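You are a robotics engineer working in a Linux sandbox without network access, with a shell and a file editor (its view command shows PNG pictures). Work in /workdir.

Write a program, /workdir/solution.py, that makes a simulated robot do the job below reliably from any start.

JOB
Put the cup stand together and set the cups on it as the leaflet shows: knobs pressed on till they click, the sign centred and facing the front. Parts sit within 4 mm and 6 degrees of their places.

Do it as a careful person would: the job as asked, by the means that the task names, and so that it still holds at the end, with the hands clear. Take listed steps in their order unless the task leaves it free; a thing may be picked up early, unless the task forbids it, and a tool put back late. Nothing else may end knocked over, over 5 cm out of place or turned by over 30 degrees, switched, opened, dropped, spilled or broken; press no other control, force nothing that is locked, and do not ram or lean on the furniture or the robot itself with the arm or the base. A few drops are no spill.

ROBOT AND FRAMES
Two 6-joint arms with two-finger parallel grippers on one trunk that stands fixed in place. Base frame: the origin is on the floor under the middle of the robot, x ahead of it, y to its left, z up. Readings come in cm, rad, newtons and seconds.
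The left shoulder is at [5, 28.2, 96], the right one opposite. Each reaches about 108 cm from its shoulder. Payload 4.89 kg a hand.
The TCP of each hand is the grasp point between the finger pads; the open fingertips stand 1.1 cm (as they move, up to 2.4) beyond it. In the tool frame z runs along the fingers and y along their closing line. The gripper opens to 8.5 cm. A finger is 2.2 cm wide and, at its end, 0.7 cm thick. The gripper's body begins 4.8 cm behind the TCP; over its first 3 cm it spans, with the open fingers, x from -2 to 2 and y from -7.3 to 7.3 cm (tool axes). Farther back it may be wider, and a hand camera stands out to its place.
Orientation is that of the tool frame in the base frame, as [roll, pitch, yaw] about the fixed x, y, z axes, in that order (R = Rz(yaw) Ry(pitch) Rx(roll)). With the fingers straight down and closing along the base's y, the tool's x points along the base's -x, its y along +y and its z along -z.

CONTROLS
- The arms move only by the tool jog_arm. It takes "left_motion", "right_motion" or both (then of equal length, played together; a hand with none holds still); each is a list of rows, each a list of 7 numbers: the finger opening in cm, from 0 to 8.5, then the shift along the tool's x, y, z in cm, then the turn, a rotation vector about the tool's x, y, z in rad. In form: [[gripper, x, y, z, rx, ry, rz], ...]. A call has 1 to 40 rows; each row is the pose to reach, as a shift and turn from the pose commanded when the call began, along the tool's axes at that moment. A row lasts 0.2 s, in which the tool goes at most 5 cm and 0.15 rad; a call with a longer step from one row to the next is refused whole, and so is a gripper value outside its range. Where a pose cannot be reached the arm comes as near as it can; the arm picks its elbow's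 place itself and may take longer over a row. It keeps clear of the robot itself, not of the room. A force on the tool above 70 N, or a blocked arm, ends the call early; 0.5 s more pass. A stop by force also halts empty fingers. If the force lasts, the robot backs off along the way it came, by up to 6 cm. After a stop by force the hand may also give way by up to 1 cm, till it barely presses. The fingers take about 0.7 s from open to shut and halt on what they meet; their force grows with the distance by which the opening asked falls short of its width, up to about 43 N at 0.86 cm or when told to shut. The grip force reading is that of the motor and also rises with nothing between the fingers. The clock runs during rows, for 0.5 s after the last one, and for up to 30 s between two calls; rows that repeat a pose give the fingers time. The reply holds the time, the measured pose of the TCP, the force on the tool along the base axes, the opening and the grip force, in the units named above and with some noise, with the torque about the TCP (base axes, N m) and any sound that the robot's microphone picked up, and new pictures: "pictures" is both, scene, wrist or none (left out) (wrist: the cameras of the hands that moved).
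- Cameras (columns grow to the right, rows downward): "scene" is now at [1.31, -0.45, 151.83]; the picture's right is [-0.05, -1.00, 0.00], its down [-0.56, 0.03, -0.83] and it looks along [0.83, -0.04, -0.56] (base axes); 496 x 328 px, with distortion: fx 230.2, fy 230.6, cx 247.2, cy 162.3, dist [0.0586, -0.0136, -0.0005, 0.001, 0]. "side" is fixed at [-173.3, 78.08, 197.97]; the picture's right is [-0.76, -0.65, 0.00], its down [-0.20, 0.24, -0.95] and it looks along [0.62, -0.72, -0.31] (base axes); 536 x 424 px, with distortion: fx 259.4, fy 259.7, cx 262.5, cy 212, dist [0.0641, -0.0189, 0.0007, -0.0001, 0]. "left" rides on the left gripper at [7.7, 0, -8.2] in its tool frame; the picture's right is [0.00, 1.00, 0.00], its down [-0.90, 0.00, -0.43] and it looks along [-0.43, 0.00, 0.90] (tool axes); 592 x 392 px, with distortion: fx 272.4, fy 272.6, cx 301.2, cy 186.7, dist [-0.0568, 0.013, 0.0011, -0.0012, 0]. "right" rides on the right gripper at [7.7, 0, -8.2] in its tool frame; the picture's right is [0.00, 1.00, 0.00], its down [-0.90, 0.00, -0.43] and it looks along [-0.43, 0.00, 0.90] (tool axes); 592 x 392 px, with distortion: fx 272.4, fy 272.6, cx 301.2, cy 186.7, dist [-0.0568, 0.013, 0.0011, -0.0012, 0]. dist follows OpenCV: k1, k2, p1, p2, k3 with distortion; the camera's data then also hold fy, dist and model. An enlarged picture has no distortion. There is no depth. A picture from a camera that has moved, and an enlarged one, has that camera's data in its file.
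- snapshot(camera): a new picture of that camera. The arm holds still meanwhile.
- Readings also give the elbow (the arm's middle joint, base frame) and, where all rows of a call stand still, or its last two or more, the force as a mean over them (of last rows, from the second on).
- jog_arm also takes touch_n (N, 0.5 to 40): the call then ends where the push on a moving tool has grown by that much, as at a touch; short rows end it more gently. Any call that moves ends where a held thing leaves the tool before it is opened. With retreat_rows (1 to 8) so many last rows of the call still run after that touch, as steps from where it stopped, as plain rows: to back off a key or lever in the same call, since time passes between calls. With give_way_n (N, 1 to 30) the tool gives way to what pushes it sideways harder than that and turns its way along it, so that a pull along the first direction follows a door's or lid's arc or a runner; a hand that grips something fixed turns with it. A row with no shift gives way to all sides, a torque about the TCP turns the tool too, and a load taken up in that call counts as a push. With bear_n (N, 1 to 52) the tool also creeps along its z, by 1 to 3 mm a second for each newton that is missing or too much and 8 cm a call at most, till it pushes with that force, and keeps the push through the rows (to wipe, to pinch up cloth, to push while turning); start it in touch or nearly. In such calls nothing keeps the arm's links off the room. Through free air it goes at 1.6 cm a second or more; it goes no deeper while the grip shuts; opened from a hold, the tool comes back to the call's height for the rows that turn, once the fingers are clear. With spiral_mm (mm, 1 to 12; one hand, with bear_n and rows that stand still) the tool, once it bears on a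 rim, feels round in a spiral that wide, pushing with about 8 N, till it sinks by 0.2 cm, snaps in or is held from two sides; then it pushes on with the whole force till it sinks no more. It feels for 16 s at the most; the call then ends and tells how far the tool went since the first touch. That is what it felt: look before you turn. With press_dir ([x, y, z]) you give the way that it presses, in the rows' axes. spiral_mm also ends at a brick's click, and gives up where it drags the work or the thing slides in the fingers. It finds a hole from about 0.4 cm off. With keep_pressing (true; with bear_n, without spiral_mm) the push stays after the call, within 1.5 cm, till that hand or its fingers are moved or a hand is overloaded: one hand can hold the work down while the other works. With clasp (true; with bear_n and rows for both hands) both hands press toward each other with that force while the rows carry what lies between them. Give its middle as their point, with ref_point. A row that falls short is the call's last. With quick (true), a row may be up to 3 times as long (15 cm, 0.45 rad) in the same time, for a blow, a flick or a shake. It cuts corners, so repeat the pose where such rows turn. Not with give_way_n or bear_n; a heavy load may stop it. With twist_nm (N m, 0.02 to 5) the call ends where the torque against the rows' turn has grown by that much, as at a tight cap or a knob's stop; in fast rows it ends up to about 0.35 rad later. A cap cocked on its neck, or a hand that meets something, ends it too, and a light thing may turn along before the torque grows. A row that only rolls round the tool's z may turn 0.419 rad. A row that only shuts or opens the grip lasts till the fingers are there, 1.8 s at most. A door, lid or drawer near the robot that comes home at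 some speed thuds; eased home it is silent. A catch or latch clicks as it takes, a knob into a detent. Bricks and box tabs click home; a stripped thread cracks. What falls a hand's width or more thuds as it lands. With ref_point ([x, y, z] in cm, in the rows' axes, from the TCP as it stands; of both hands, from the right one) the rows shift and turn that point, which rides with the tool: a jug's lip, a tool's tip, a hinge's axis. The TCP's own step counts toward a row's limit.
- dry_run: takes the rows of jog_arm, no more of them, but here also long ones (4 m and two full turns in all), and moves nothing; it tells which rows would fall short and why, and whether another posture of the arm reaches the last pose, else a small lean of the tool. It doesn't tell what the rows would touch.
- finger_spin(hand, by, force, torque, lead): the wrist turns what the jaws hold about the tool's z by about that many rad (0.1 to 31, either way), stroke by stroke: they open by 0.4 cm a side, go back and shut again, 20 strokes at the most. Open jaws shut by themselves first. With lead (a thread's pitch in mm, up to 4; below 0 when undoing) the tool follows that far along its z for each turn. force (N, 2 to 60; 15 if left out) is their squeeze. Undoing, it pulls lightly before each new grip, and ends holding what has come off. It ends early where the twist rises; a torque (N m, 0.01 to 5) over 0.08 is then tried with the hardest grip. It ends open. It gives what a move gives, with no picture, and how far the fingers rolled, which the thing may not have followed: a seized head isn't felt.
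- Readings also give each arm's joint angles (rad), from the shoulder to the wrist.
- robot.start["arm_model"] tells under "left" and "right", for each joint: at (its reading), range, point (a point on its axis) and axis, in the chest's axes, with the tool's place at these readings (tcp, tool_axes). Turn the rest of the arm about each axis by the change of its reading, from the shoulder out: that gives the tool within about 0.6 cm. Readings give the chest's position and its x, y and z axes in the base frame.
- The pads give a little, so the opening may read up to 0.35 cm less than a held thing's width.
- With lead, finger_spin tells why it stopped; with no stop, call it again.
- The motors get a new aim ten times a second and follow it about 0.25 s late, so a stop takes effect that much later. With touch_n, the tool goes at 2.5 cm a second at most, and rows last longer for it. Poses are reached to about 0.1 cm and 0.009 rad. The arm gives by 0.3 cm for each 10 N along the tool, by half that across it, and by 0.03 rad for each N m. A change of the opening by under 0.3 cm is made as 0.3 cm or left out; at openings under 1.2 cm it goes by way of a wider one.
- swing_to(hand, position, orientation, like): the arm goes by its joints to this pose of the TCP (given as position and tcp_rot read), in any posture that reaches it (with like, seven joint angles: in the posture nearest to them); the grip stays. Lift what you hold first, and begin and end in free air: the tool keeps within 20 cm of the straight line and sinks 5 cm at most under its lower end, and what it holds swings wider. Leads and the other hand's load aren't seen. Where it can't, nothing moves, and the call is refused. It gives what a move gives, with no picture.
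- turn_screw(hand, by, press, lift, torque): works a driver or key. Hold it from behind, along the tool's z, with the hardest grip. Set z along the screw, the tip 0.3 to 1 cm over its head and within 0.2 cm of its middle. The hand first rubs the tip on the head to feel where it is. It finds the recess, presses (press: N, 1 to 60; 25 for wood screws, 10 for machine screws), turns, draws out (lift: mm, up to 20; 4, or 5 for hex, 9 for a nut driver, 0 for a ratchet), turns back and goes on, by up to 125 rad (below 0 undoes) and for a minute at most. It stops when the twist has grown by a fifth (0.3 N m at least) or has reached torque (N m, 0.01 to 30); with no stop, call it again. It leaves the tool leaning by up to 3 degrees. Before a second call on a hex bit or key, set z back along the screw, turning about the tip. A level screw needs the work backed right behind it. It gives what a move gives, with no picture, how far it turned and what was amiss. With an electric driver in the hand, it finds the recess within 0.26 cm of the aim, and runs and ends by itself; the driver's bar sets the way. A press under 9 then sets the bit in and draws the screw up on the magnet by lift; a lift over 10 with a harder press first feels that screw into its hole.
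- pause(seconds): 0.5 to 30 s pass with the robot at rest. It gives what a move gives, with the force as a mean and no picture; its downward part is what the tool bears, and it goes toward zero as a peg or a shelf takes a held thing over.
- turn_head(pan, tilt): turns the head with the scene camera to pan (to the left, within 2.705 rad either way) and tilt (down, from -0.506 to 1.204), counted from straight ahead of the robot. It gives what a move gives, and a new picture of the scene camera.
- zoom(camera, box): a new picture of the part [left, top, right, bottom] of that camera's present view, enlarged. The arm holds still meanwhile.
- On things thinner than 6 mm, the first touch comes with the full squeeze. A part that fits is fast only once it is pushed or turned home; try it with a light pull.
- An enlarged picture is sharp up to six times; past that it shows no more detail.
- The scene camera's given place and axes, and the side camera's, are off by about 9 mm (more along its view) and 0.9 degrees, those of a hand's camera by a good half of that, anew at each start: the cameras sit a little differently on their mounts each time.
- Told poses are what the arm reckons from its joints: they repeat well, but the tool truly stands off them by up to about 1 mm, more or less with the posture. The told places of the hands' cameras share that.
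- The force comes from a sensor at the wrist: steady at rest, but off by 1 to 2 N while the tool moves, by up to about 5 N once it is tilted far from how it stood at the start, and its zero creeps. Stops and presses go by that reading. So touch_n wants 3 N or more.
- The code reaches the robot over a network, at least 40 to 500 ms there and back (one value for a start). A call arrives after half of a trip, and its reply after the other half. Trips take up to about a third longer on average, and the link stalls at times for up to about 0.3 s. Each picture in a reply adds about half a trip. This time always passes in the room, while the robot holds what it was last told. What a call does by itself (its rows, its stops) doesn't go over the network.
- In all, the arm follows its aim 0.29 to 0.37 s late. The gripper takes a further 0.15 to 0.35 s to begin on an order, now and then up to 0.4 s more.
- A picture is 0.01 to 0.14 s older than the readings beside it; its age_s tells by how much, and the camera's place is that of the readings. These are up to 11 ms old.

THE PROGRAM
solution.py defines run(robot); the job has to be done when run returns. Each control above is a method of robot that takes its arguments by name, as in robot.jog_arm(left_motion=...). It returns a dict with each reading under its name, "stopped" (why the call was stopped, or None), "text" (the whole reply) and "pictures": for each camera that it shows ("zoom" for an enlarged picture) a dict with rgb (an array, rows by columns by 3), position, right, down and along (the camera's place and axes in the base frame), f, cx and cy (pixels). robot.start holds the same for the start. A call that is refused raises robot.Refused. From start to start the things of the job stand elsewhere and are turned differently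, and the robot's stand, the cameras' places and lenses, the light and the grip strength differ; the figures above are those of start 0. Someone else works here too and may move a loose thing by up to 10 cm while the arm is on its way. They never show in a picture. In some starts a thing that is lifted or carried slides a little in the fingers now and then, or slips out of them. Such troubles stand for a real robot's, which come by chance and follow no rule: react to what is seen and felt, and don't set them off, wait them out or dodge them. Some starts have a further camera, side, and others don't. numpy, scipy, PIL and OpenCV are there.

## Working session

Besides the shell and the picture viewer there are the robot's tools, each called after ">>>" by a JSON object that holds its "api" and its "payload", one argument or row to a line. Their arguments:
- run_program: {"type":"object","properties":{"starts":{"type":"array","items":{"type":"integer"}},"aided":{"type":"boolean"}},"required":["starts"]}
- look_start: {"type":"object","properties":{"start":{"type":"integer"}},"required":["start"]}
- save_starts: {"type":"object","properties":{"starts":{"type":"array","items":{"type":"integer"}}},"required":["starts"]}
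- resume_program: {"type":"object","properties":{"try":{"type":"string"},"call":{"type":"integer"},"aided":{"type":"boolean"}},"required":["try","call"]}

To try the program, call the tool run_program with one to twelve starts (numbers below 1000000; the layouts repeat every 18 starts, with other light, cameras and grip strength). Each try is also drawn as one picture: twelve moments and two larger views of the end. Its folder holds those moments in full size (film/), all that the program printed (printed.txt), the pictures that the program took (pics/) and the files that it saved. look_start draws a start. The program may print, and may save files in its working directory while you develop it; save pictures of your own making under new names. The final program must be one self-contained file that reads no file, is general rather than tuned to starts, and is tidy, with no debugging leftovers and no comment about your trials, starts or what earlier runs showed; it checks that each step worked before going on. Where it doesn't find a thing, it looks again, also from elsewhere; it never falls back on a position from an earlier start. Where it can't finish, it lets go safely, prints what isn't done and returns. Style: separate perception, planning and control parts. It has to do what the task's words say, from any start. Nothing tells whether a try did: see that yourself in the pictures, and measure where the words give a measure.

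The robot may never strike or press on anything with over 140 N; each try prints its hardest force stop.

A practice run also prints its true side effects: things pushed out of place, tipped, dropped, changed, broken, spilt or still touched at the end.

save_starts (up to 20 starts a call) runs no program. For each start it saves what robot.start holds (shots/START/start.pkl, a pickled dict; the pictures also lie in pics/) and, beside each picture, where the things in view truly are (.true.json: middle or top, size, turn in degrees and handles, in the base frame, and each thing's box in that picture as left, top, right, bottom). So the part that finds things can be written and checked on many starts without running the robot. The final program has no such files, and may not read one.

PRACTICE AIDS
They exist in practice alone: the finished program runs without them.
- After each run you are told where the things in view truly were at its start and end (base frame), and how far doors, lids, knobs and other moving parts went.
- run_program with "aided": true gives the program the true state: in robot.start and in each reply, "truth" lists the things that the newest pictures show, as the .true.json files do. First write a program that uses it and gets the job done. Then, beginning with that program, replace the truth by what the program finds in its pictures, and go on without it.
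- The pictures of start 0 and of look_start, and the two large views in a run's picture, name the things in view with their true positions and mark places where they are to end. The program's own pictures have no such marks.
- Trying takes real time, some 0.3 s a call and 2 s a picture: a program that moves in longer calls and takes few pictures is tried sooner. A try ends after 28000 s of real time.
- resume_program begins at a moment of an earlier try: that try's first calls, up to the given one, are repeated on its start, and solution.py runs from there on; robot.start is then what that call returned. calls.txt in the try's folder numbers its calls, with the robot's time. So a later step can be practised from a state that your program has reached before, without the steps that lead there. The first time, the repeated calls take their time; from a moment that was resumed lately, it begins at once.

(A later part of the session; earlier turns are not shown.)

```bash
cd /workdir/dev && cat t_take.py; cat wrap.py; cat off.py; cat show.sh; cat src/d1_fit.py
```

```text
exec(open('/workdir/dev/off.py').read())
shape={'post':POST,'side':SIDE}[sys.argv[1]]
rows=[]
for run in sorted(r.split('/')[-1] for r in glob.glob('/workdir/runs/02[4578]_*')):
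    L=open(f'/workdir/runs/{run}/dev.log').read().split('\n'); n=0
    for i,l in enumerate(L):
        if l.startswith('TAKE '+shape.name):
            q=next((q for q in (re.match(r'  f\d+_(\w+) #(\d+) sup',x) for x in L[i+1:i+9]) if q),None)
            if not q: continue
            call=int(q.group(2))
            try: sc,_=state_before(run,call); p=pic_at(run,call)
            except Exception as e: continue
            c=[t for t in sc.others(*sc.stand()) if t.shape is shape]
            if not c: continue
            th=min(c,key=lambda t:norm(t.pose[:2,3]-p.tool[:2,3])); P=th.pose; out=[]
            for spread,slack in ((ON_TABLE,.8),((.3,.3,0,0,0,.03),.8),((.3,.3,0,0,0,.03),.4),((2,2,0,0,0,.03),.8)):
                m=fit([th],[p],spread,slack,sc.others(th)); out.append(np.r_[six(inverse(P)@m.motion@P)[[0,1,5]],m.merit])
            out=np.array(out); rows.append(out)
            if np.ptp(out[:,:2],axis=0).max()>.06 or np.ptp(out[:,2])>1.5: print(run,call,*out)
rows=np.array(rows); print(len(rows),rows[:,:,3].mean(0),rows[:,:,3].min(0))


# ======== DEV ========
import os, time, pickle, traceback, sys
from PIL import Image
np.set_printoptions(precision=2, suppress=True, linewidth=200)
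_LOG = open("dev.log", "w"); _N = [0, 0]; _JOB = []; _Q = [False]
def _log(*a): print(*a, file=_LOG, flush=True)
def _six(T): return np.r_[T[:3, 3], np.degrees(turn_vector(T[:3, :3]))]
class _Robot:
    def __init__(s, r): s._r = r; s.start = r.start; s.Refused = r.Refused
    def __getattr__(s, k):
        f = getattr(s._r, k)
        def g(*a, **kw):
            r = f(*a, **kw); _N[0] += 1
            if k == "jog_arm":
                side = "left" if "left_motion" in kw else "right"; m = kw[side + "_motion"]
                o = {a: b for a, b in kw.items() if "motion" not in a and a not in ("pictures", "press_dir")}
                extra = {a: b for a, b in r.items() if not a.startswith(("left_", "right_", "chest", "head")) and a not in ("t", "text", "pictures", "stopped", "truth") and "joints allow" not in a and "stopped in" not in a}
                _log(f" {'~' if _Q[0] else '#'}{_N[0]} t{r['t']:.0f} {side[0]} n{len(m)} g{m[-1][0]:.1f}", o or "", "->", np.array(r[side + "_position"]), "op", r[side + "_opening"], "F", r[side + "_wrist_force"], "T", r[side + "_wrist_torque"], (r["stopped"] or "").split("; the commanded")[0].replace("the force on the tool changed by as much as was asked", "TOUCH"), extra or "")
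            elif k not in ("zoom", "snapshot"): _log(f" #{_N[0]} {k}", kw, r.get("stopped"))
            return r
        return g
def _overlay(p, things, others):
    im = (255 * np.clip(p.rgb * (110 / p.rgb.mean()) / 255, 0, 1) ** .8).astype(np.uint8); k = 900 / im.shape[1]
    im = cv2.resize(im, None, fx=k, fy=k, interpolation=cv2.INTER_CUBIC)
    r = visible_edges(things, others, p, p.pose[:3, 3])
    for u in p.pixels(r[:, MID]) if len(r) else []:
        cv2.circle(im, tuple(int(v) for v in np.round(((u + .5) * k - .5) * 16)), 24, (0, 255, 0), -1, cv2.LINE_AA, 4)
    return im
def _dump(things): return [(t.shape.name, t.pose.copy(), t.colour) for t in things]
_track, _fit, _last = track, fit, [None]
def fit(*a, **k):
    _last[0] = _fit(*a, **k); return _last[0]
def track(scene, things, pictures, spread, slack, pivot=None, guesses=()):
    before = things[0].pose.copy(); P = before if pivot is None else pivot.copy()
    ok = _track(scene, things, pictures, spread, slack, pivot, guesses); m = _last[0]; _N[1] += 1
    if guesses and ok: m = _fit(things, pictures, (.01,) * 3 + (.001,) * 3, .1, scene.others(*things))
    name = f"f{_N[1]:03d}_{things[0].shape.name.replace(' ', '')}"
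    _log(f"  {name} #{_N[0]} sup {m.support:.2f}/{m.weakest:.2f} n {m.seen:.0f} d", _six(inverse(P) @ (things[0].pose @ inverse(before) if ok else m.motion) @ P), "OK" if ok else "BAD")
    shown = things if ok else [t.moved(m.motion) for t in things]
    Image.fromarray(_overlay(pictures[-1], shown, scene.others(*things))).save(name + ".jpg", quality=80)
    return ok
_tl = track_load
def track_load(scene, thing, pictures, pads):
    before = thing.pose.copy(); ok = _tl(scene, thing, pictures, pads); _N[1] += 1
    m = _fit([thing], pictures, (.01,) * 3 + (.001,) * 3, .1, scene.others(thing), pads)
    name = f"f{_N[1]:03d}_held{thing.shape.name}"
    _log(f"  {name} #{_N[0]} sup {m.support:.2f}/{m.weakest:.2f} n {m.seen:.0f} d", _six(inverse(pads) @ thing.pose @ inverse(before) @ pads), "OK" if ok else "BAD")
    Image.fromarray(_overlay(pictures[-1], [thing], scene.others(thing))).save(name + ".jpg", quality=80)
    return ok
_lower = Job.lower
def _low(self, hand, home, depth):
    _Q[0] = True; a = hand.pose @ hand.hold; n = _N[0]
    try: h = _lower(self, hand, home, depth)
    finally: _Q[0] = False
    b = home @ hand.hold
    _log(f"  peck #{n}-{_N[0]} at", (a[:3, 3] - b[:3, 3]) @ self.scene.base.pose[:3, :3], f"h {h:.2f} end", ((hand.pose @ hand.hold)[:3, 3] - b[:3, 3]) @ self.scene.base.pose[:3, :3], "F", hand.force, f"Ty {hand.torque @ hand.pose[:3, 1]:.2f}", "T" if hand.stopped else "")
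    return h
Job.lower = _low
def _trace(name):
    f = getattr(Job, name)
    def g(self, *a, **k):
        d = []
        for x in a:
            if isinstance(x, Transfer): d.append(f"{x.thing.name} {x.hand.side} cost {x.cost:.1f} grip {x.grip.pose[:3, 3]} tilt {math.acos(min(1, -x.grip.pose[2, 2])):.2f}")
            if isinstance(x, Seat): d.append(f"{x.name} {x.pose[:3, 3]}")
            if isinstance(x, np.ndarray) and x.shape == (4, 4): d.append(str(x[:3, 3]))
        _log(name.upper(), *d)
        if name == "search" and self.scene.last_seen: _save(self)
        if name == "insert": home = self.aim(*a); place = self.scene.place_of(a[1]); hold = a[0].hold.copy(); n0 = _N[0]
        try:
            r = f(self, *a, **k)
            if name == "insert": _log("  SEATED", a[1].shape.name, a[0].side, r, _N[0] - n0, (a[0].pose[:3, 3] - home[:3, 3]) @ place[:3, :3], "toolx", (home[:3, 0] @ place[:3, :3]))
            if name == "insert" and not r: _SET.append(f"#{_N[0]} retry {a[1].name}")
        except Setback as e:
            if not hasattr(e, "told"):
                e.told = 1; _log("SETBACK", e); _SET.append(f"#{_N[0]} {e}"[:100])
                if len([s for s in _SET if "retry" not in s]) > _MAXSET: raise RuntimeError("too many setbacks")
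            raise
        if name in ("fill", "survey", "look_again"): _save(self)
        if name in ("survey", "look_again"): _log("  things", len(self.scene.things), "missing", sorted({s.name for s in self.scene.seats if missing(self.scene, s)}), "empty", sum(not s.part for s in self.scene.seats))
        if name == "survey": _log("  base", _six(self.scene.base.pose), [_six(h.mount) for h in self.hands])
        if name == "fill" and a[0].shape in (POST, SIGN): _log("  misfit", np.array(misfit(a[0].part, self.scene.place_of(a[0]))) * (1, 57.3) if a[0].part else None)
        return r
    setattr(Job, name, g)
_SET = []
def _save(job):
    sc = job.scene
    pickle.dump(dict(table=sc.table, bare=sc.bare, height=sc.height, centre=sc.centre, leaflet=sc.leaflet and sc.leaflet.pose, things=_dump(sc.things), last_seen=sc.last_seen,
                     parts=[sc.things.index(s.part) if s.part else None for s in sc.seats], base=sc.things.index(sc.base),
                     hands=[(h.mount, h.table_tint, h.lens, h.grip) for h in job.hands], n=_N[0]), open(f"state_{_N[0]}.pkl", "wb"))
def _restore(job, path):
    D = pickle.load(open(path, "rb")); sc = job.scene = Scene(D["height"]); sc.table = D["table"]; sc.centre = D["centre"]; sc.bare = D["bare"]
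    names = {s.name: s for s in (BASE, SIDE, SHELF, KNOB, POST, SIGN, CUP, RACK, HOLDER)}
    sc.leaflet = Thing(LEAFLET, D["leaflet"]); sc.things = [Thing(names[n], rigid(P), c) for n, P, c in D["things"]]; sc.base = sc.things[D["base"]]
    for s, k in zip(sc.seats, D["parts"]): s.part = None if k is None else sc.things[k]
    for h, (m, t, l, g) in zip(job.hands, D["hands"]): h.mount, h.table_tint, h.lens, h.grip = m, t, l, g
    _N[0] = D["n"]
_RESUME = None; _MAXSET = 6
for _n in ("survey", "take", "lift", "set_aside", "place_base", "fill", "line_up", "insert", "put_down", "lay_down", "bring", "search", "sits_well", "look_again", "find_strays", "look_from_higher", "hand_over"):
    if hasattr(Job, _n): _trace(_n)
_init = Job.__init__
def _new(self, robot):
    if _RESUME: robot.start = dict(robot.start, pictures={"left": None, "right": None})
    _init(self, robot); _JOB.append(self)
    if _RESUME: _restore(self, _RESUME)
Job.__init__ = _new
_run = run
def run(robot):
    t0 = time.time()
    try: _run(_Robot(robot))
    except Exception:
        _log(traceback.format_exc()); print(traceback.format_exc()[-150:])
    sc = _JOB[0].scene
    print("calls", _N[0], "real", round(time.time() - t0), "setbacks", _SET)
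    if sc and sc.things: pickle.dump((sc.table, sc.leaflet and sc.leaflet.pose, _dump(sc.things), [h.mount for h in _JOB[0].hands]), open("scene.pkl", "wb"))
_ident = identify
def identify(scene, thing, pictures):
    a = _six(thing.pose); r = _ident(scene, thing, pictures); _log("  identify", thing.name, a, "->", _six(thing.pose), r); return r
_face = face_shows
def face_shows(*a):
    r = _face(*a); _log("  face", r); return r
_gone = is_gone
def is_gone(scene, thing, pictures):
    r = _gone(scene, thing, pictures); _log("  gone?", thing.name, thing.pose[:3, 3], f"{_last[0].support:.2f} {_last[0].seen:.0f}", r); return r
"""offline helpers"""
import sys, glob, pickle, time, types
from PIL import Image
SRC=''.join(open(f).read() for f in sorted(glob.glob('/workdir/dev/src/*.py')))
exec(compile(SRC,'/tmp/all.py','exec')); open('/tmp/all.py','w').write(SRC)
np.set_printoptions(precision=2,suppress=True,linewidth=200)
def load_log(path):
    D=pickle.load(open(path,'rb')); hands={s:types.SimpleNamespace(side=s,mount=np.eye(4)) for s in('left','right')}
    pics=[]
    for d in D['log']:
        p=Picture(d['data'],hands[d['side']],fingers(d['opening']).grown(.3).moved(d['pose'])); p.tag=d['tag']; p.tool=d['pose']; pics.append(p)
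    return D['truth'],hands,pics
def true_things(truth,z=73):
    out=[]
    for t in truth:
        for key,sh in (('stand base',BASE),('stepped',SIDE),('post',POST),('shelf',SHELF),('sipping cup',CUP),('cup sign',SIGN),('black knob',KNOB)):
            if key in t['name']:
                out.append(Thing(sh,upright(*t['centre'][:2],t['foot_top_z'][0],math.radians(t['yaw'])),t['name'].split()[0] if sh is CUP else ''))
    return out
def overlay(p,things,others=(),k=1.5):
    im=(255*np.clip(p.rgb*(110/p.rgb.mean())/255,0,1)**.8).astype(np.uint8); im=cv2.resize(im,None,fx=k,fy=k,interpolation=cv2.INTER_CUBIC)
    if things:
        r=visible_edges(things,others,p,p.pose[:3,3])
        for u in p.pixels(r[:,MID]) if len(r) else []: cv2.circle(im,tuple(np.round(((u+.5)*k-.5)*16).astype(int)),20,(0,255,0),-1,cv2.LINE_AA,4)
    return im
def sheet(ims,cols,path='/tmp/s.png',w=None):
    w=w or ims[0].shape[1]; h=int(ims[0].shape[0]*w/ims[0].shape[1])
    ims=[cv2.resize(i,(w,h),interpolation=cv2.INTER_AREA) for i in ims]
    while len(ims)%cols: ims.append(ims[0]*0)
    Image.fromarray(np.vstack([np.hstack(ims[i:i+cols]) for i in range(0,len(ims),cols)])).save(path)
def six(T): return np.r_[T[:3,3],np.degrees(turn_vector(T[:3,:3]))]
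def load_scenes():
    out={}; names={s.name:s for s in (BASE,SIDE,SHELF,KNOB,POST,SIGN,CUP,RACK,HOLDER)}
    for k,(table,leaf,things) in pickle.load(open('/workdir/dev/scenes.pkl','rb')).items():
        sc=Scene(73.); sc.bare=GRID[...,1]<46; sc.table=table; sc.leaflet=Thing(LEAFLET,leaf); sc.things=[Thing(names[n],P.copy(),c) for n,P,c in things]; sc.base=sc.things[0]; sc.centre=sc.base.pose[:2,3].copy()
        for t in sc.things:
            if t.shape is SIGN and t.pose[0,1]<0: t.pose=t.pose@upright(0,0,0,math.pi)
        out[k]=sc
    return out
ARMS=[types.SimpleNamespace(side=s,arm=Arm(s)) for s in('left','right')]
import json
NAMES={s.name:s for s in (BASE,SIDE,SHELF,KNOB,POST,SIGN,CUP,RACK,HOLDER)}
def load_pic(path,mount,opening,side='left',tint=None):
    d=json.load(open(path[:-4]+'.json')); d['rgb']=np.asarray(Image.open(path).convert('RGB'))
    tool=rigid(pose(d['position'],np.array([d['right'],d['down'],d['along']]).T))@inverse(CAMERA)
    h=types.SimpleNamespace(side=side,mount=mount,table_tint=tint,pose=tool,opening=opening)
    p=Picture(d,h); p.tool=tool; return p
def load_state(path):
    D=pickle.load(open(path,'rb')); sc=Scene(D['height']); sc.table=D['table']; sc.centre=D['centre']; sc.bare=D.get('bare',np.ones(GRID.shape[:2],bool)); sc.leaflet=Thing(LEAFLET,D['leaflet'])
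    sc.things=[Thing(NAMES[n],rigid(P),c) for n,P,c in D['things']]; sc.base=sc.things[D['base']]
    for s,k in zip(sc.seats,D['parts']): s.part=None if k is None else sc.things[k]
    sc.last_seen=D.get('last_seen',{})
    return sc,D['hands']
def load_survey(run):
    hands={s:types.SimpleNamespace(side=s,mount=np.eye(4),table_tint=None) for s in('left','right')}; out=[]
    fs=[f for f in sorted(glob.glob(f'/workdir/runs/{run}/pics/*.png')) if '/000_' not in f]
    for f,side in zip(fs,'llrrllllrrrr'):
        p=load_pic(f,None,8.5); p.hand=hands['left' if side=='l' else 'right']; out.append(p)
    return hands,out
import re,functools
@functools.cache
def pic_files(run):
    calls=[int(l.split()[0]) for l in open(f'/workdir/runs/{run}/calls.txt') if l.split()[-1] in('zoom','snapshot')]
    fs=[f for f in sorted(glob.glob(f'/workdir/runs/{run}/pics/*.png'),key=lambda f:int(f.split('/')[-1].split('_')[0])) if '/000_' not in f]
    return dict(zip(calls,fs))
def state_before(run,call):
    fs=[f for f in glob.glob(f'/workdir/runs/{run}/state_*.pkl') if int(f.split('_')[-1][:-4])<=call]
    return load_state(max(fs,key=lambda f:int(f.split('_')[-1][:-4])))
def pic_at(run,call):
    """the picture of that call, with the hand that moved last"""
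    for l in open(f'/workdir/runs/{run}/dev.log'):
        m=re.match(r' #(\d+) t\d+ (.) n.* op ([\d.]+)',l)
        if m and int(m.group(1))<call: s,op=m.group(2),float(m.group(3))
    sc,hands=state_before(run,max(call,70)); k=int(s=='r')
    p=load_pic(pic_files(run)[call],hands[k][0],op,['left','right'][k],hands[k][1]); p.opening=op; return p
def held_cases(shape,runs):
    out=[]
    for run in runs:
        first=False
        for l in open(f'/workdir/runs/{run}/dev.log'):
            m=re.match(r'BRING (.*?) (left|right) cost \S+ grip \[(.*?)\] tilt (\S+)',l)
            if m:
                name=m.group(1); pos=np.array(m.group(3).split(),float); first=name.endswith(shape.name)
                if first: g=min(grips(shape),key=lambda g:norm(g.pose[:3,3]-pos)+abs(math.acos(min(1,-g.pose[2,2]))-float(m.group(4)))); tilt=float(m.group(4))*np.sign(g.pose[0,2]+1e-9)
            m=re.match(r'  f\d+_held\w+ #(\d+)',l)
            if m and first: out.append((run,int(m.group(1)),name,g,tilt)); first=False
    return out
RUNS16=[f'016_start{k}' for k in (114,115,118,119,121,122,124)]
#!/bin/bash
# show.sh run from to : log lines between call numbers, without plain moves unless 4th arg
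python - "$@" <<'PY'
import sys,re
r,a,b=sys.argv[1],int(sys.argv[2]),int(sys.argv[3]); n=0
for l in open(f'/workdir/runs/{r}/dev.log'):
    m=re.match(r' #(\d+)',l) or re.match(r'  f\d+_\w+ #(\d+)',l)
    if m: n=int(m.group(1))
    if a<=n<=b:
        if len(sys.argv)<5 and (l.startswith(" ~") or re.match(r' #\d+ t\d+ . n\d+ g[\d.]+  -> .*\] +$',l.rstrip('\n')) or l.startswith(('LIFT','LET_GO','  misfit [0. 0.]')) or (l.startswith('  gone?') and 'False' in l)): continue
        print(re.sub(' +',' ',l.rstrip())[:170])
PY


# ---- Measuring: a part's edges are laid over the edges in the pictures ----

ON_TABLE = (2, 2, 0, 0, 0, 0.3)
FREE = (1, 1, 1, 0.2, 0.2, 0.2)
FAINTEST_EDGE = 2.0
CLEAR_FIT = 0.92


@dataclass
class Fit:
    """How the things and the camera had to move, and how many edge samples there were to see.

    The support is the share of them that was found; the weakest is that share among those across the worst direction.
    """
    motion: np.ndarray
    mount: np.ndarray
    seen: float = 0.0
    support: float = 0.0
    weakest: float = 0.0

    @property
    def good(self):
        return self.support > 0.55 and self.weakest > 0.3 and self.seen >= 6

    @property
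    def merit(self):
        return 0.8 * self.support + 0.2 * self.weakest


class Profiles:
    """The edges that a picture has near each edge sample, along a line across it."""

    def __init__(self, picture, camera, rows, slack):
        self.on_hand = rows is picture.pads
        pixels = picture.pixels(rows[:, MID], camera)
        scale = picture.data["f"] / np.linalg.norm(rows[:, MID] - camera[:3, 3], axis=1)
        along = picture.pixels(rows[:, MID] + rows[:, EXTENT], camera) - pixels
        keep = (pixels > 4).all(1) & (pixels < picture.size - 5).all(1) & (np.linalg.norm(along, axis=1) > 0.3)
        self.picture, self.rows, self.pixels, self.scale = picture, rows[keep], pixels[keep], scale[keep]
        if not keep.any():
            return
        along = along[keep]
        self.normals = unit(along[:, ::-1] * (1, -1))
        outward = picture.pixels(self.rows[:, MID] + 0.05 * self.rows[:, OUTWARD], camera) - self.pixels
        self.normals *= np.where((self.normals * outward).sum(1) < 0, -1, 1)[:, None]
        reach = math.ceil(np.clip(slack * np.median(self.scale), 4, 60))
        offsets = np.arange(-reach - 1.5, reach + 1.6, 0.5)
        grid = (self.pixels[:, None, None] + offsets[:, None, None] * self.normals[:, None, None]
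                + np.linspace(-1, 1, 7)[:, None] * along[:, None, None]).astype(np.float32)
        colours = cv2.remap(picture.smooth, grid.reshape(len(grid), -1, 2), None, cv2.INTER_CUBIC,
                            borderMode=cv2.BORDER_REPLICATE).reshape(len(grid), len(offsets), 7, 3).mean(2)
        change = (colours[:, 4:] - colours[:, :-4]) / 2
        strength = np.linalg.norm(change, axis=2) * (self.rows[:, TONE, None] * change.sum(2) >= 0)
        before, here, after = strength[:, :-2], strength[:, 1:-1], strength[:, 2:]
        self.strength = here * ((here > before) & (here >= after) & (here > FAINTEST_EDGE))
        self.offsets = offsets[3:-3] + 0.25 * (before - after) / np.minimum(before - 2 * here + after, -1e-6)

    def nearest(self, expected, width):
        """For each sample, the offset of the strongest edge near the expected one, and the trust in it."""
        score = np.sqrt(self.strength) * np.exp(-0.5 * ((self.offsets - expected[:, None]) / width[:, None]) ** 2)
        pick = np.arange(len(score)), score.argmax(1)
        return self.offsets[pick], np.minimum(self.strength[pick] / 6, 1) * (score[pick] > 0.05)


def fit(things, pictures, spread, slack, others=(), pivot=None, mount_spread=(0,) * 6, pads=False):
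    """Moves the things as one body until their edges lie on those in the pictures.

    The spread tells how far they may be off along and about the pivot's axes, the slack how far to search.
    With a mount spread, the place of the camera on the hand is fitted as well; the hand's own pads help in that.
    """
    pivot = shift(*things[0].middle()) if pivot is None else rigid(pivot)
    spread = np.array([*spread, *mount_spread], float)
    free = np.nonzero(spread)[0]
    values = np.zeros(12)

    def motion(values):
        return about(pivot, twist(values))

    def across(profiles, values, since):
        points = profiles.rows[:, MID]
        points = points if profiles.on_hand else apply(motion(values) @ inverse(motion(since)), points)
        pixels = profiles.picture.pixels(points, profiles.picture.pose @ twist(values[6:]))
        return ((pixels - profiles.pixels) * profiles.normals).sum(1)

    for reach in (slack, slack / 2, slack / 4, 0.1, 0.1):
        moved = [thing.moved(motion(values)) for thing in things]
        views = []
        for picture in pictures:
            camera = picture.pose @ twist(values[6:])
            rows = visible_edges(moved, others, picture, camera[:3, 3])
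            views += [Profiles(picture, camera, rows, 1.3 * reach)] if len(rows) else []
            views += [Profiles(picture, camera, picture.pads, 1.3 * reach)] if pads else []
        views = [view for view in views if len(view.rows)]
        if not views:
            return Fit(np.eye(4), np.eye(4))
        slopes = [np.array([across(view, values + 1e-4 * np.eye(12)[k], values) / 1e-4 for k in free])
                  .reshape(len(free), len(view.rows)).T for view in views]
        weight = np.concatenate([view.rows[:, WEIGHT] for view in views])
        scale = np.concatenate([view.scale for view in views])
        slope, step = np.vstack(slopes), np.zeros(len(free))
        for share in (0.7, 0.55, 0.45, 0.35, 0.3):
            found, trust = np.hstack([view.nearest(rows @ step, np.maximum(share * reach * view.scale, 1.5))
                                      for view, rows in zip(views, slopes)])
            width = np.maximum(share * reach * scale * 0.7, 0.6)
            pull = weight * trust / (width ** 2 + (found - slope @ step) ** 2) / 4
            step = np.linalg.solve(slope.T @ (slope * pull[:, None]) + np.diag(spread[free] ** -2.0),
                                   slope.T @ (pull * found) - values[free] / spread[free] ** 2)
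        values[free] += step
    close = np.abs(found - slope @ step) < np.maximum(0.06 * scale, 1.2)
    backed = weight * close * np.minimum(1.5 * trust, 1)
    support = backed.sum() / weight.sum()
    gain = slope[:, free < 3] / scale[:, None]
    doubt = 1.5 * np.eye(gain.shape[1])
    shares = np.linalg.solve(gain.T @ (gain * weight[:, None]) + doubt, gain.T @ (gain * backed[:, None]) + support * doubt)
    return Fit(motion(values), twist(values[6:]), weight.sum(), support, np.linalg.eigvals(shares).real.min())


def visible_edges(things, others, picture, eye):
    """The edge samples of the things that neither another thing nor a finger hides."""
    visible = []
    for thing in things:
        rows = thing.shape.outline(thing.pose, eye)
        screens = [picture.screen] + [t.shape.screen.moved(t.pose) for t in things if t is not thing]
        screens += [t.solid().grown(0.05) for t in others]
        visible.append(rows[~Solid.union(screens).hides(eye, rows[:, MID])])
    return np.vstack(visible)
```

```bash
cd /workdir/dev && cat src/b_parts.py; ls /workdir/runs | tail -30
```

```text
# ---- The kit.  In every part's frame, y points to the back of the stand. ----

STEPS = ((-6.0, 3.0), (0.0, 6.5), (6.0, 10.0))
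PEG_RADIUS, PEG_HEIGHT = 0.4, 2.2
SLOT_DEPTH = 2.25


def make_base():
    size = ((-13.5, 13.5), (-11.75, 11.75), (0, 2))
    edges = [box_edges(*size, bevel=0.01)]
    for x in (-10, 10):
        edges.append(hollow_edges((x - 0.82, x + 0.82), (-10.52, 7.52), 2))
        edges.append(hollow_edges((x - 0.82, x + 0.82), (8.88, 10.52), 2, step=0.5))
    return Shape("base", Solid.of(size), np.vstack(edges))


def make_side():
    outline = [(-9, 0), (9, 0)] + [(y + end, top) for y, top in STEPS[::-1] for end in (3, -3)]
    treads = [edge((-0.7, y + end, top), (0.7, y + end, top), UP, UP, (0, end, 0), step=0.3)
              for y, top in STEPS for end in (-2.98, 2.98)]
    edges = np.vstack([prism_edges(outline, 0, -0.8, 0.8, bevel=0.02), *treads])
    body = Solid.of(*[((-0.8, 0.8), (y - 3, 9), (0, top)) for y, top in STEPS])
    pegs = Solid.of(*[((-0.4, 0.4), (y - 0.4, y + 0.4), (top, top + PEG_HEIGHT)) for y, top in STEPS])
    profile = [(PEG_RADIUS, 0), (PEG_RADIUS, PEG_HEIGHT - 0.3), (0.22, PEG_HEIGHT)]
    lathes = [((0, y, top), profile, -1, 1.0, 14) for y, top in STEPS]
    return Shape("side", body + pegs, edges, lathes, body.grown(-0.06) + pegs.grown(-0.14))


def make_shelf():
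    size = ((-13, 13), (-2.8, 2.8), (0, 1.2))
    edges = [box_edges(*size, tone=-1, bevel=0.02)]
    for sign in (-1, 1):
        edges.append(ring_edges((10 * sign, 0, 1.2), 0.43, tone=1, count=10))
        edges.append(ring_edges((4 * sign, 0, 1.2), 1.625, weight=0.6))
    return Shape("shelf", Solid.of(size), np.vstack(edges), symmetry=2)


def make_knob():
    profile = [(0.89, 0), (0.89, 1.6), (0.86, 1.75), (0.77, 1.88), (0.65, 1.97), (0.5, 2.0)]
    return Shape("knob", Solid.round(0.9, 0, 2), lathes=[((0, 0, 0), profile, 1)],
                 screen=Solid.round(0.7, 0.05, 1.8), symmetry=24)


def make_post():
    outline = [(-0.8, 0), (0.8, 0), (0.8, 19), (0.28, 19), (0.28, 19 - SLOT_DEPTH),
               (-0.28, 19 - SLOT_DEPTH), (-0.28, 19), (-0.8, 19)]
    across = (-0.8, 0.8)
    solid = Solid.of((across, across, (0, 19 - SLOT_DEPTH)), (across, (-0.8, -0.28), (0, 19)),
                     (across, (0.28, 0.8), (0, 19)))
    return Shape("post", solid, stress_ends(prism_edges(outline, 0, *across, bevel=0.03, step=0.7), 2), symmetry=2)


def make_sign():
    section, front = ((-0.25, 0.25), (0, 5.5)), (0, -1, 0)
    border = [edge((x + 0.05 * side, -0.25, 0.5), (x + 0.05 * side, -0.25, 5), front, front, (side, 0, 0), 1, step=0.5)
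              for x in (-12.06, 12.06) for side in (-1, 1)]
    edges = np.vstack([stress_ends(box_edges((-12.45, 12.45), *section, bevel=0.01), 0), *border])
    return Shape("sign", Solid.of(((-12.5, 12.5), *section)), edges)


def make_cup():
    profile = [(1.48, 0), (1.48, 0.35), (2.2, 1.3), (2.5, 3.0), (2.48, 3.1), (2.38, 3.2)]
    near_lip = ring_edges((0, 0, 3.17), 2.21, wall=1, cap=0, count=30)
    return Shape("cup", Solid.round(2.5, 0, 3.2), near_lip, [((0, 0, 0), profile, 0, 1.0, 48)],
                 Solid.round(1.75, 1.0, 2.6), symmetry=24)


def make_block(name, size):
    return Shape(name, Solid.of(size), box_edges(*size))


BASE, SIDE, SHELF, KNOB, POST, SIGN, CUP = (
    make_base(), make_side(), make_shelf(), make_knob(), make_post(), make_sign(), make_cup())
RACK = make_block("rack", ((-5.2, 5.2), (-16, 10), (0, 2.5)))
HOLDER = make_block("sign holder", ((-13.5, 13.5), (-1.8, 1.8), (0, 1.8)))
LEAFLET_FOOT = make_block("leaflet", ((-21.5, 21.5), (-2, 2), (0, 0.4)))
LEAFLET = Shape("leaflet", Solid.of(((-21, 21), (0, 4), (0, 30))).moved(pose((0, -2, 0), turn((-0.4, 0, 0)))))

# What comes packed in the rack and in the holder, and where.
PACKED = {
    RACK: [(SIDE, shift(x, 0, 1.5)) for x in (-2.8, 2.8)] + [(POST, shift(x, -13, 0.5)) for x in (-2.8, 2.8)],
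    HOLDER: [(SIGN, shift(0, 0, 0.6))],
}


def resting(shape, roll=0.0, pitch=0.0, spin=0.0):
    """The pose in which the part, turned so, lies on a level surface with its middle over the origin."""
    place = pose(rotation=turn((roll, pitch, 0)) @ turn((0, 0, spin)))
    corners = apply(place, shape.corners)
    return shift(*-(corners.min(0) + corners.max(0))[:2] / 2, -corners[:, 2].min()) @ place


# The ways in which a part may come to lie besides upright.
FALLEN = {
    SIDE: [resting(SIDE, pitch=QUARTER), resting(SIDE, pitch=-QUARTER)],
    SHELF: [resting(SHELF, pitch=math.pi)],
    KNOB: [resting(KNOB, pitch=QUARTER)],
    POST: [resting(POST, pitch=QUARTER), resting(POST, pitch=QUARTER, spin=QUARTER)],
    SIGN: [resting(SIGN, roll=-QUARTER), resting(SIGN, roll=QUARTER)],
    CUP: [shift(z=-0.45) @ resting(CUP, pitch=1.4), resting(CUP, pitch=math.pi)],
}


@dataclass(eq=False)
class Seat:
    """Where the leaflet puts a part, in the frame of the base, and how deep it goes in.

    A part that leans by more than the seat allows has caught on its rim.
    """
    shape: Shape
    pose: np.ndarray
    depth: float
    colour: str = ""
    lean: float = 0.06
    part: Thing = None

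    @property
    def name(self):
        return f"{self.colour} {self.shape.name}".strip()


def leaflet_steps():
    """The steps of the leaflet, each a list of seats."""
    shelves = [shift(0, y - 1.5, 1.2 + top) for y, top in STEPS]
    steps = [
        [Seat(SIDE, shift(x, -1.5, 1.2), 0.8, lean=0.023) for x in (-10, 10)],
        [Seat(SHELF, shelf, PEG_HEIGHT) for shelf in shelves],
        [Seat(KNOB, shelf @ shift(x, 0, 1.2), 1.0) for shelf in shelves[::-1] for x in (-10, 10)],
        [Seat(POST, shift(x, 9.7, 0.4), 1.6) for x in (-10, 10)],
        [Seat(SIGN, shift(0, 9.7, 19.4 - SLOT_DEPTH), SLOT_DEPTH)],
    ]
    for colour, shelf in zip(("red", "white", "green"), shelves[::-1]):
        steps.append([Seat(CUP, shelf @ shift(x, 0, 0.8), 0.4, colour) for x in (-4, 4)])
    return steps


# ---- The robot ----

SHOULDERS = {"left": np.array([6.0, 42.0, 96.0]), "right": np.array([6.0, -42.0, 96.0])}
UPPER_ARM, FOREARM, WRIST_OFFSET, WRIST_LINK, HAND_LENGTH = 42.5, 39.2, 13.4, 10.0, 24.2
ROLL_LIMIT, SIDEWAYS_LIMIT = 2.95, 0.87
WIDE = 8.5
FINGERS_DOWN = np.diag([-1.0, 1.0, -1.0])
CAMERA = pose((7.68, 0, -8.13), np.array([[0, -0.9032, -0.4293], [1, 0, 0], [0, -0.4293, 0.9032]]))


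def fingertip(opening):
    """How far the fingers reach beyond the TCP."""
    return math.sqrt(5.7 ** 2 - (opening / 2 - 0.63) ** 2) - 3.3


def fingers(opening):
    half, tip = opening / 2, fingertip(opening)
    knuckle = max(half + 3.3, 5.2)
    spans = [((-2, 2), (-3.8, 3.8), (-8, -4.8))]
    for sign in (-1, 1):
        spans += [((-1.1, 1.1), (sign * half, sign * (half + 0.75)), (tip - 0.7, tip)),
                  ((-1.1, 1.1), (sign * half, sign * (half + 1.3)), (tip - 4, tip - 0.7)),
                  ((-1.4, 1.4), (sign * half, sign * (1.1 * half + 2.9)), (tip - 5.8, tip - 3.9)),
                  ((-2, 2), (sign * min(half, 3), sign * knuckle), (tip - 8, tip - 5.8)),
                  ((-2, 2), (sign * min(half, 3), sign * 7), (-8.5, tip - 8))]
    return Solid.of(*spans)


def pad_edges(opening):
    """The edges of the finger pads that the hand's own camera sees."""
    half, tip = opening / 2, fingertip(opening)
    x, y, z = np.eye(3)
    rows = np.vstack([
        edge((1.08, half + 0.17, tip - 3.5), (1.08, half + 0.17, tip - 0.4), x, x, -y, -1, step=0.4),
        edge((1.08, half + 0.72, tip - 3.5), (1.08, half + 0.72, tip - 0.4), x, x, y, step=0.4),
        edge((1.08, half + 0.15, tip - 0.28), (1.08, half + 0.75, tip - 0.28), x, x, z, step=0.15),
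        edge((1.08, half + 0.15, tip - 3.71), (1.08, half + 0.75, tip - 3.71), x, x, -z, -1, step=0.15),
        edge((-1.05, half, tip - 3.4), (-1.05, half, tip - 0.7), x, x, -x, 1, step=0.4)])
    return np.vstack([rows, moved_edges(rows, np.diag([1, -1, 1, 1]))])


HAND_BODY = Solid.of(((-3.8, 3.8), (-3.8, 3.8), (-24, -8)), ((-5.6, -3.3), (-2, 2), (-12.5, -8.2)),
                     ((6.5, 10.1), (-1.9, 1.9), (-11.4, -7.6)), ((3.7, 7), (-0.6, 0.6), (-13, -10)))


def gripper(opening):
    return fingers(opening) + HAND_BODY


def hand_pose(position, yaw=0.0, tilt=0.0):
    """Fingers down, then swung by the tilt away from the camera's side, then turned by the yaw."""
    return pose(position, turn((0, 0, yaw)) @ FINGERS_DOWN @ turn((0, -tilt, 0)))
026_start200
026_start201
026_start202
026_start203
026_start204
026_start210
027_start205
027_start206
027_start207
027_start208
027_start209
027_start211
027_start212
027_start213
027_start214
027_start215
027_start217
027_start219
028_start206
028_start209
028_start212
028_start215
028_start216
028_start218
028_start220
028_start221
028_start222
028_start223
028_start224
028_start225
```

```bash
cd /workdir/dev && rm -rf /tmp/src_28 && cp -r src /tmp/src_28 && ./show.sh 028_start212 385 412 | head -50; grep -n "PACKED_DEPTH\|def lift_out\|def socket_depth" -A3 src/f1_grips.py | head -70
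```

```text
 f073_post #386 sup 0.97/0.96 n 79 d [-0.06 -0.06 0. 0. 0. 0.56] OK
 #388 t1094 l n7 g3.3 {'touch_n': 5.0} -> [ 80.5 -16.46 91.55] op 3.24 F [0.8, -1.5, 0.2] T [0.19, 0.11, 0.08]
 #392 t1111 l n12 g0.0 {'touch_n': 12.5} -> [91.03 11.59 95.81] op 1.6 F [0.9, -1.3, 1.1] T [0.15, 0.02, 0.07] stopped in row 12 (left hand): TOUCH
SETBACK stopped in row 12 (left hand): the force on the tool changed by as much as was asked; the commanded pose now lies on the row's line, as far along as the tool got
PUT_DOWN [ 80.78 -16.51 73.54]
 #396 t1128 l n8 g0.0 {'touch_n': 12.5} -> [ 80.58 -16.46 94.87] op 1.6 F [0.6, -1.2, -0.1] T [0.15, 0.09, 0.06]
 f074_heldpost #397 sup 0.97/0.93 n 52 d [ 0.22 -0.02 0.58 0.12 1.44 -0.07] OK
 peck #403-407 at [ 0.06 -0.07 3.26] h 2.15 end [0.1 0. 2.15] F [ 0.5 -1. 4.6] Ty 0.08
 peck #411-415 at [-0.03 -0.18 2.3 ] h 2.16 end [-0.03 -0.18 2.15] F [ 0.5 -1.2 5.6] Ty 0.09
8:PACKED_DEPTH = {SIDE: 1.0, POST: 2.0, SIGN: 1.2}
9-HOVER = 1.3
10-PECK = 0.14
11-
--
154:def socket_depth(thing):
155-    """How deep the part may stand in whatever it is taken from."""
156:    return PACKED_DEPTH.get(thing.shape, 1.4)
157-
158-
159:def lift_out(thing):
160-    return socket_depth(thing) + 1.6
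161-
162-
```

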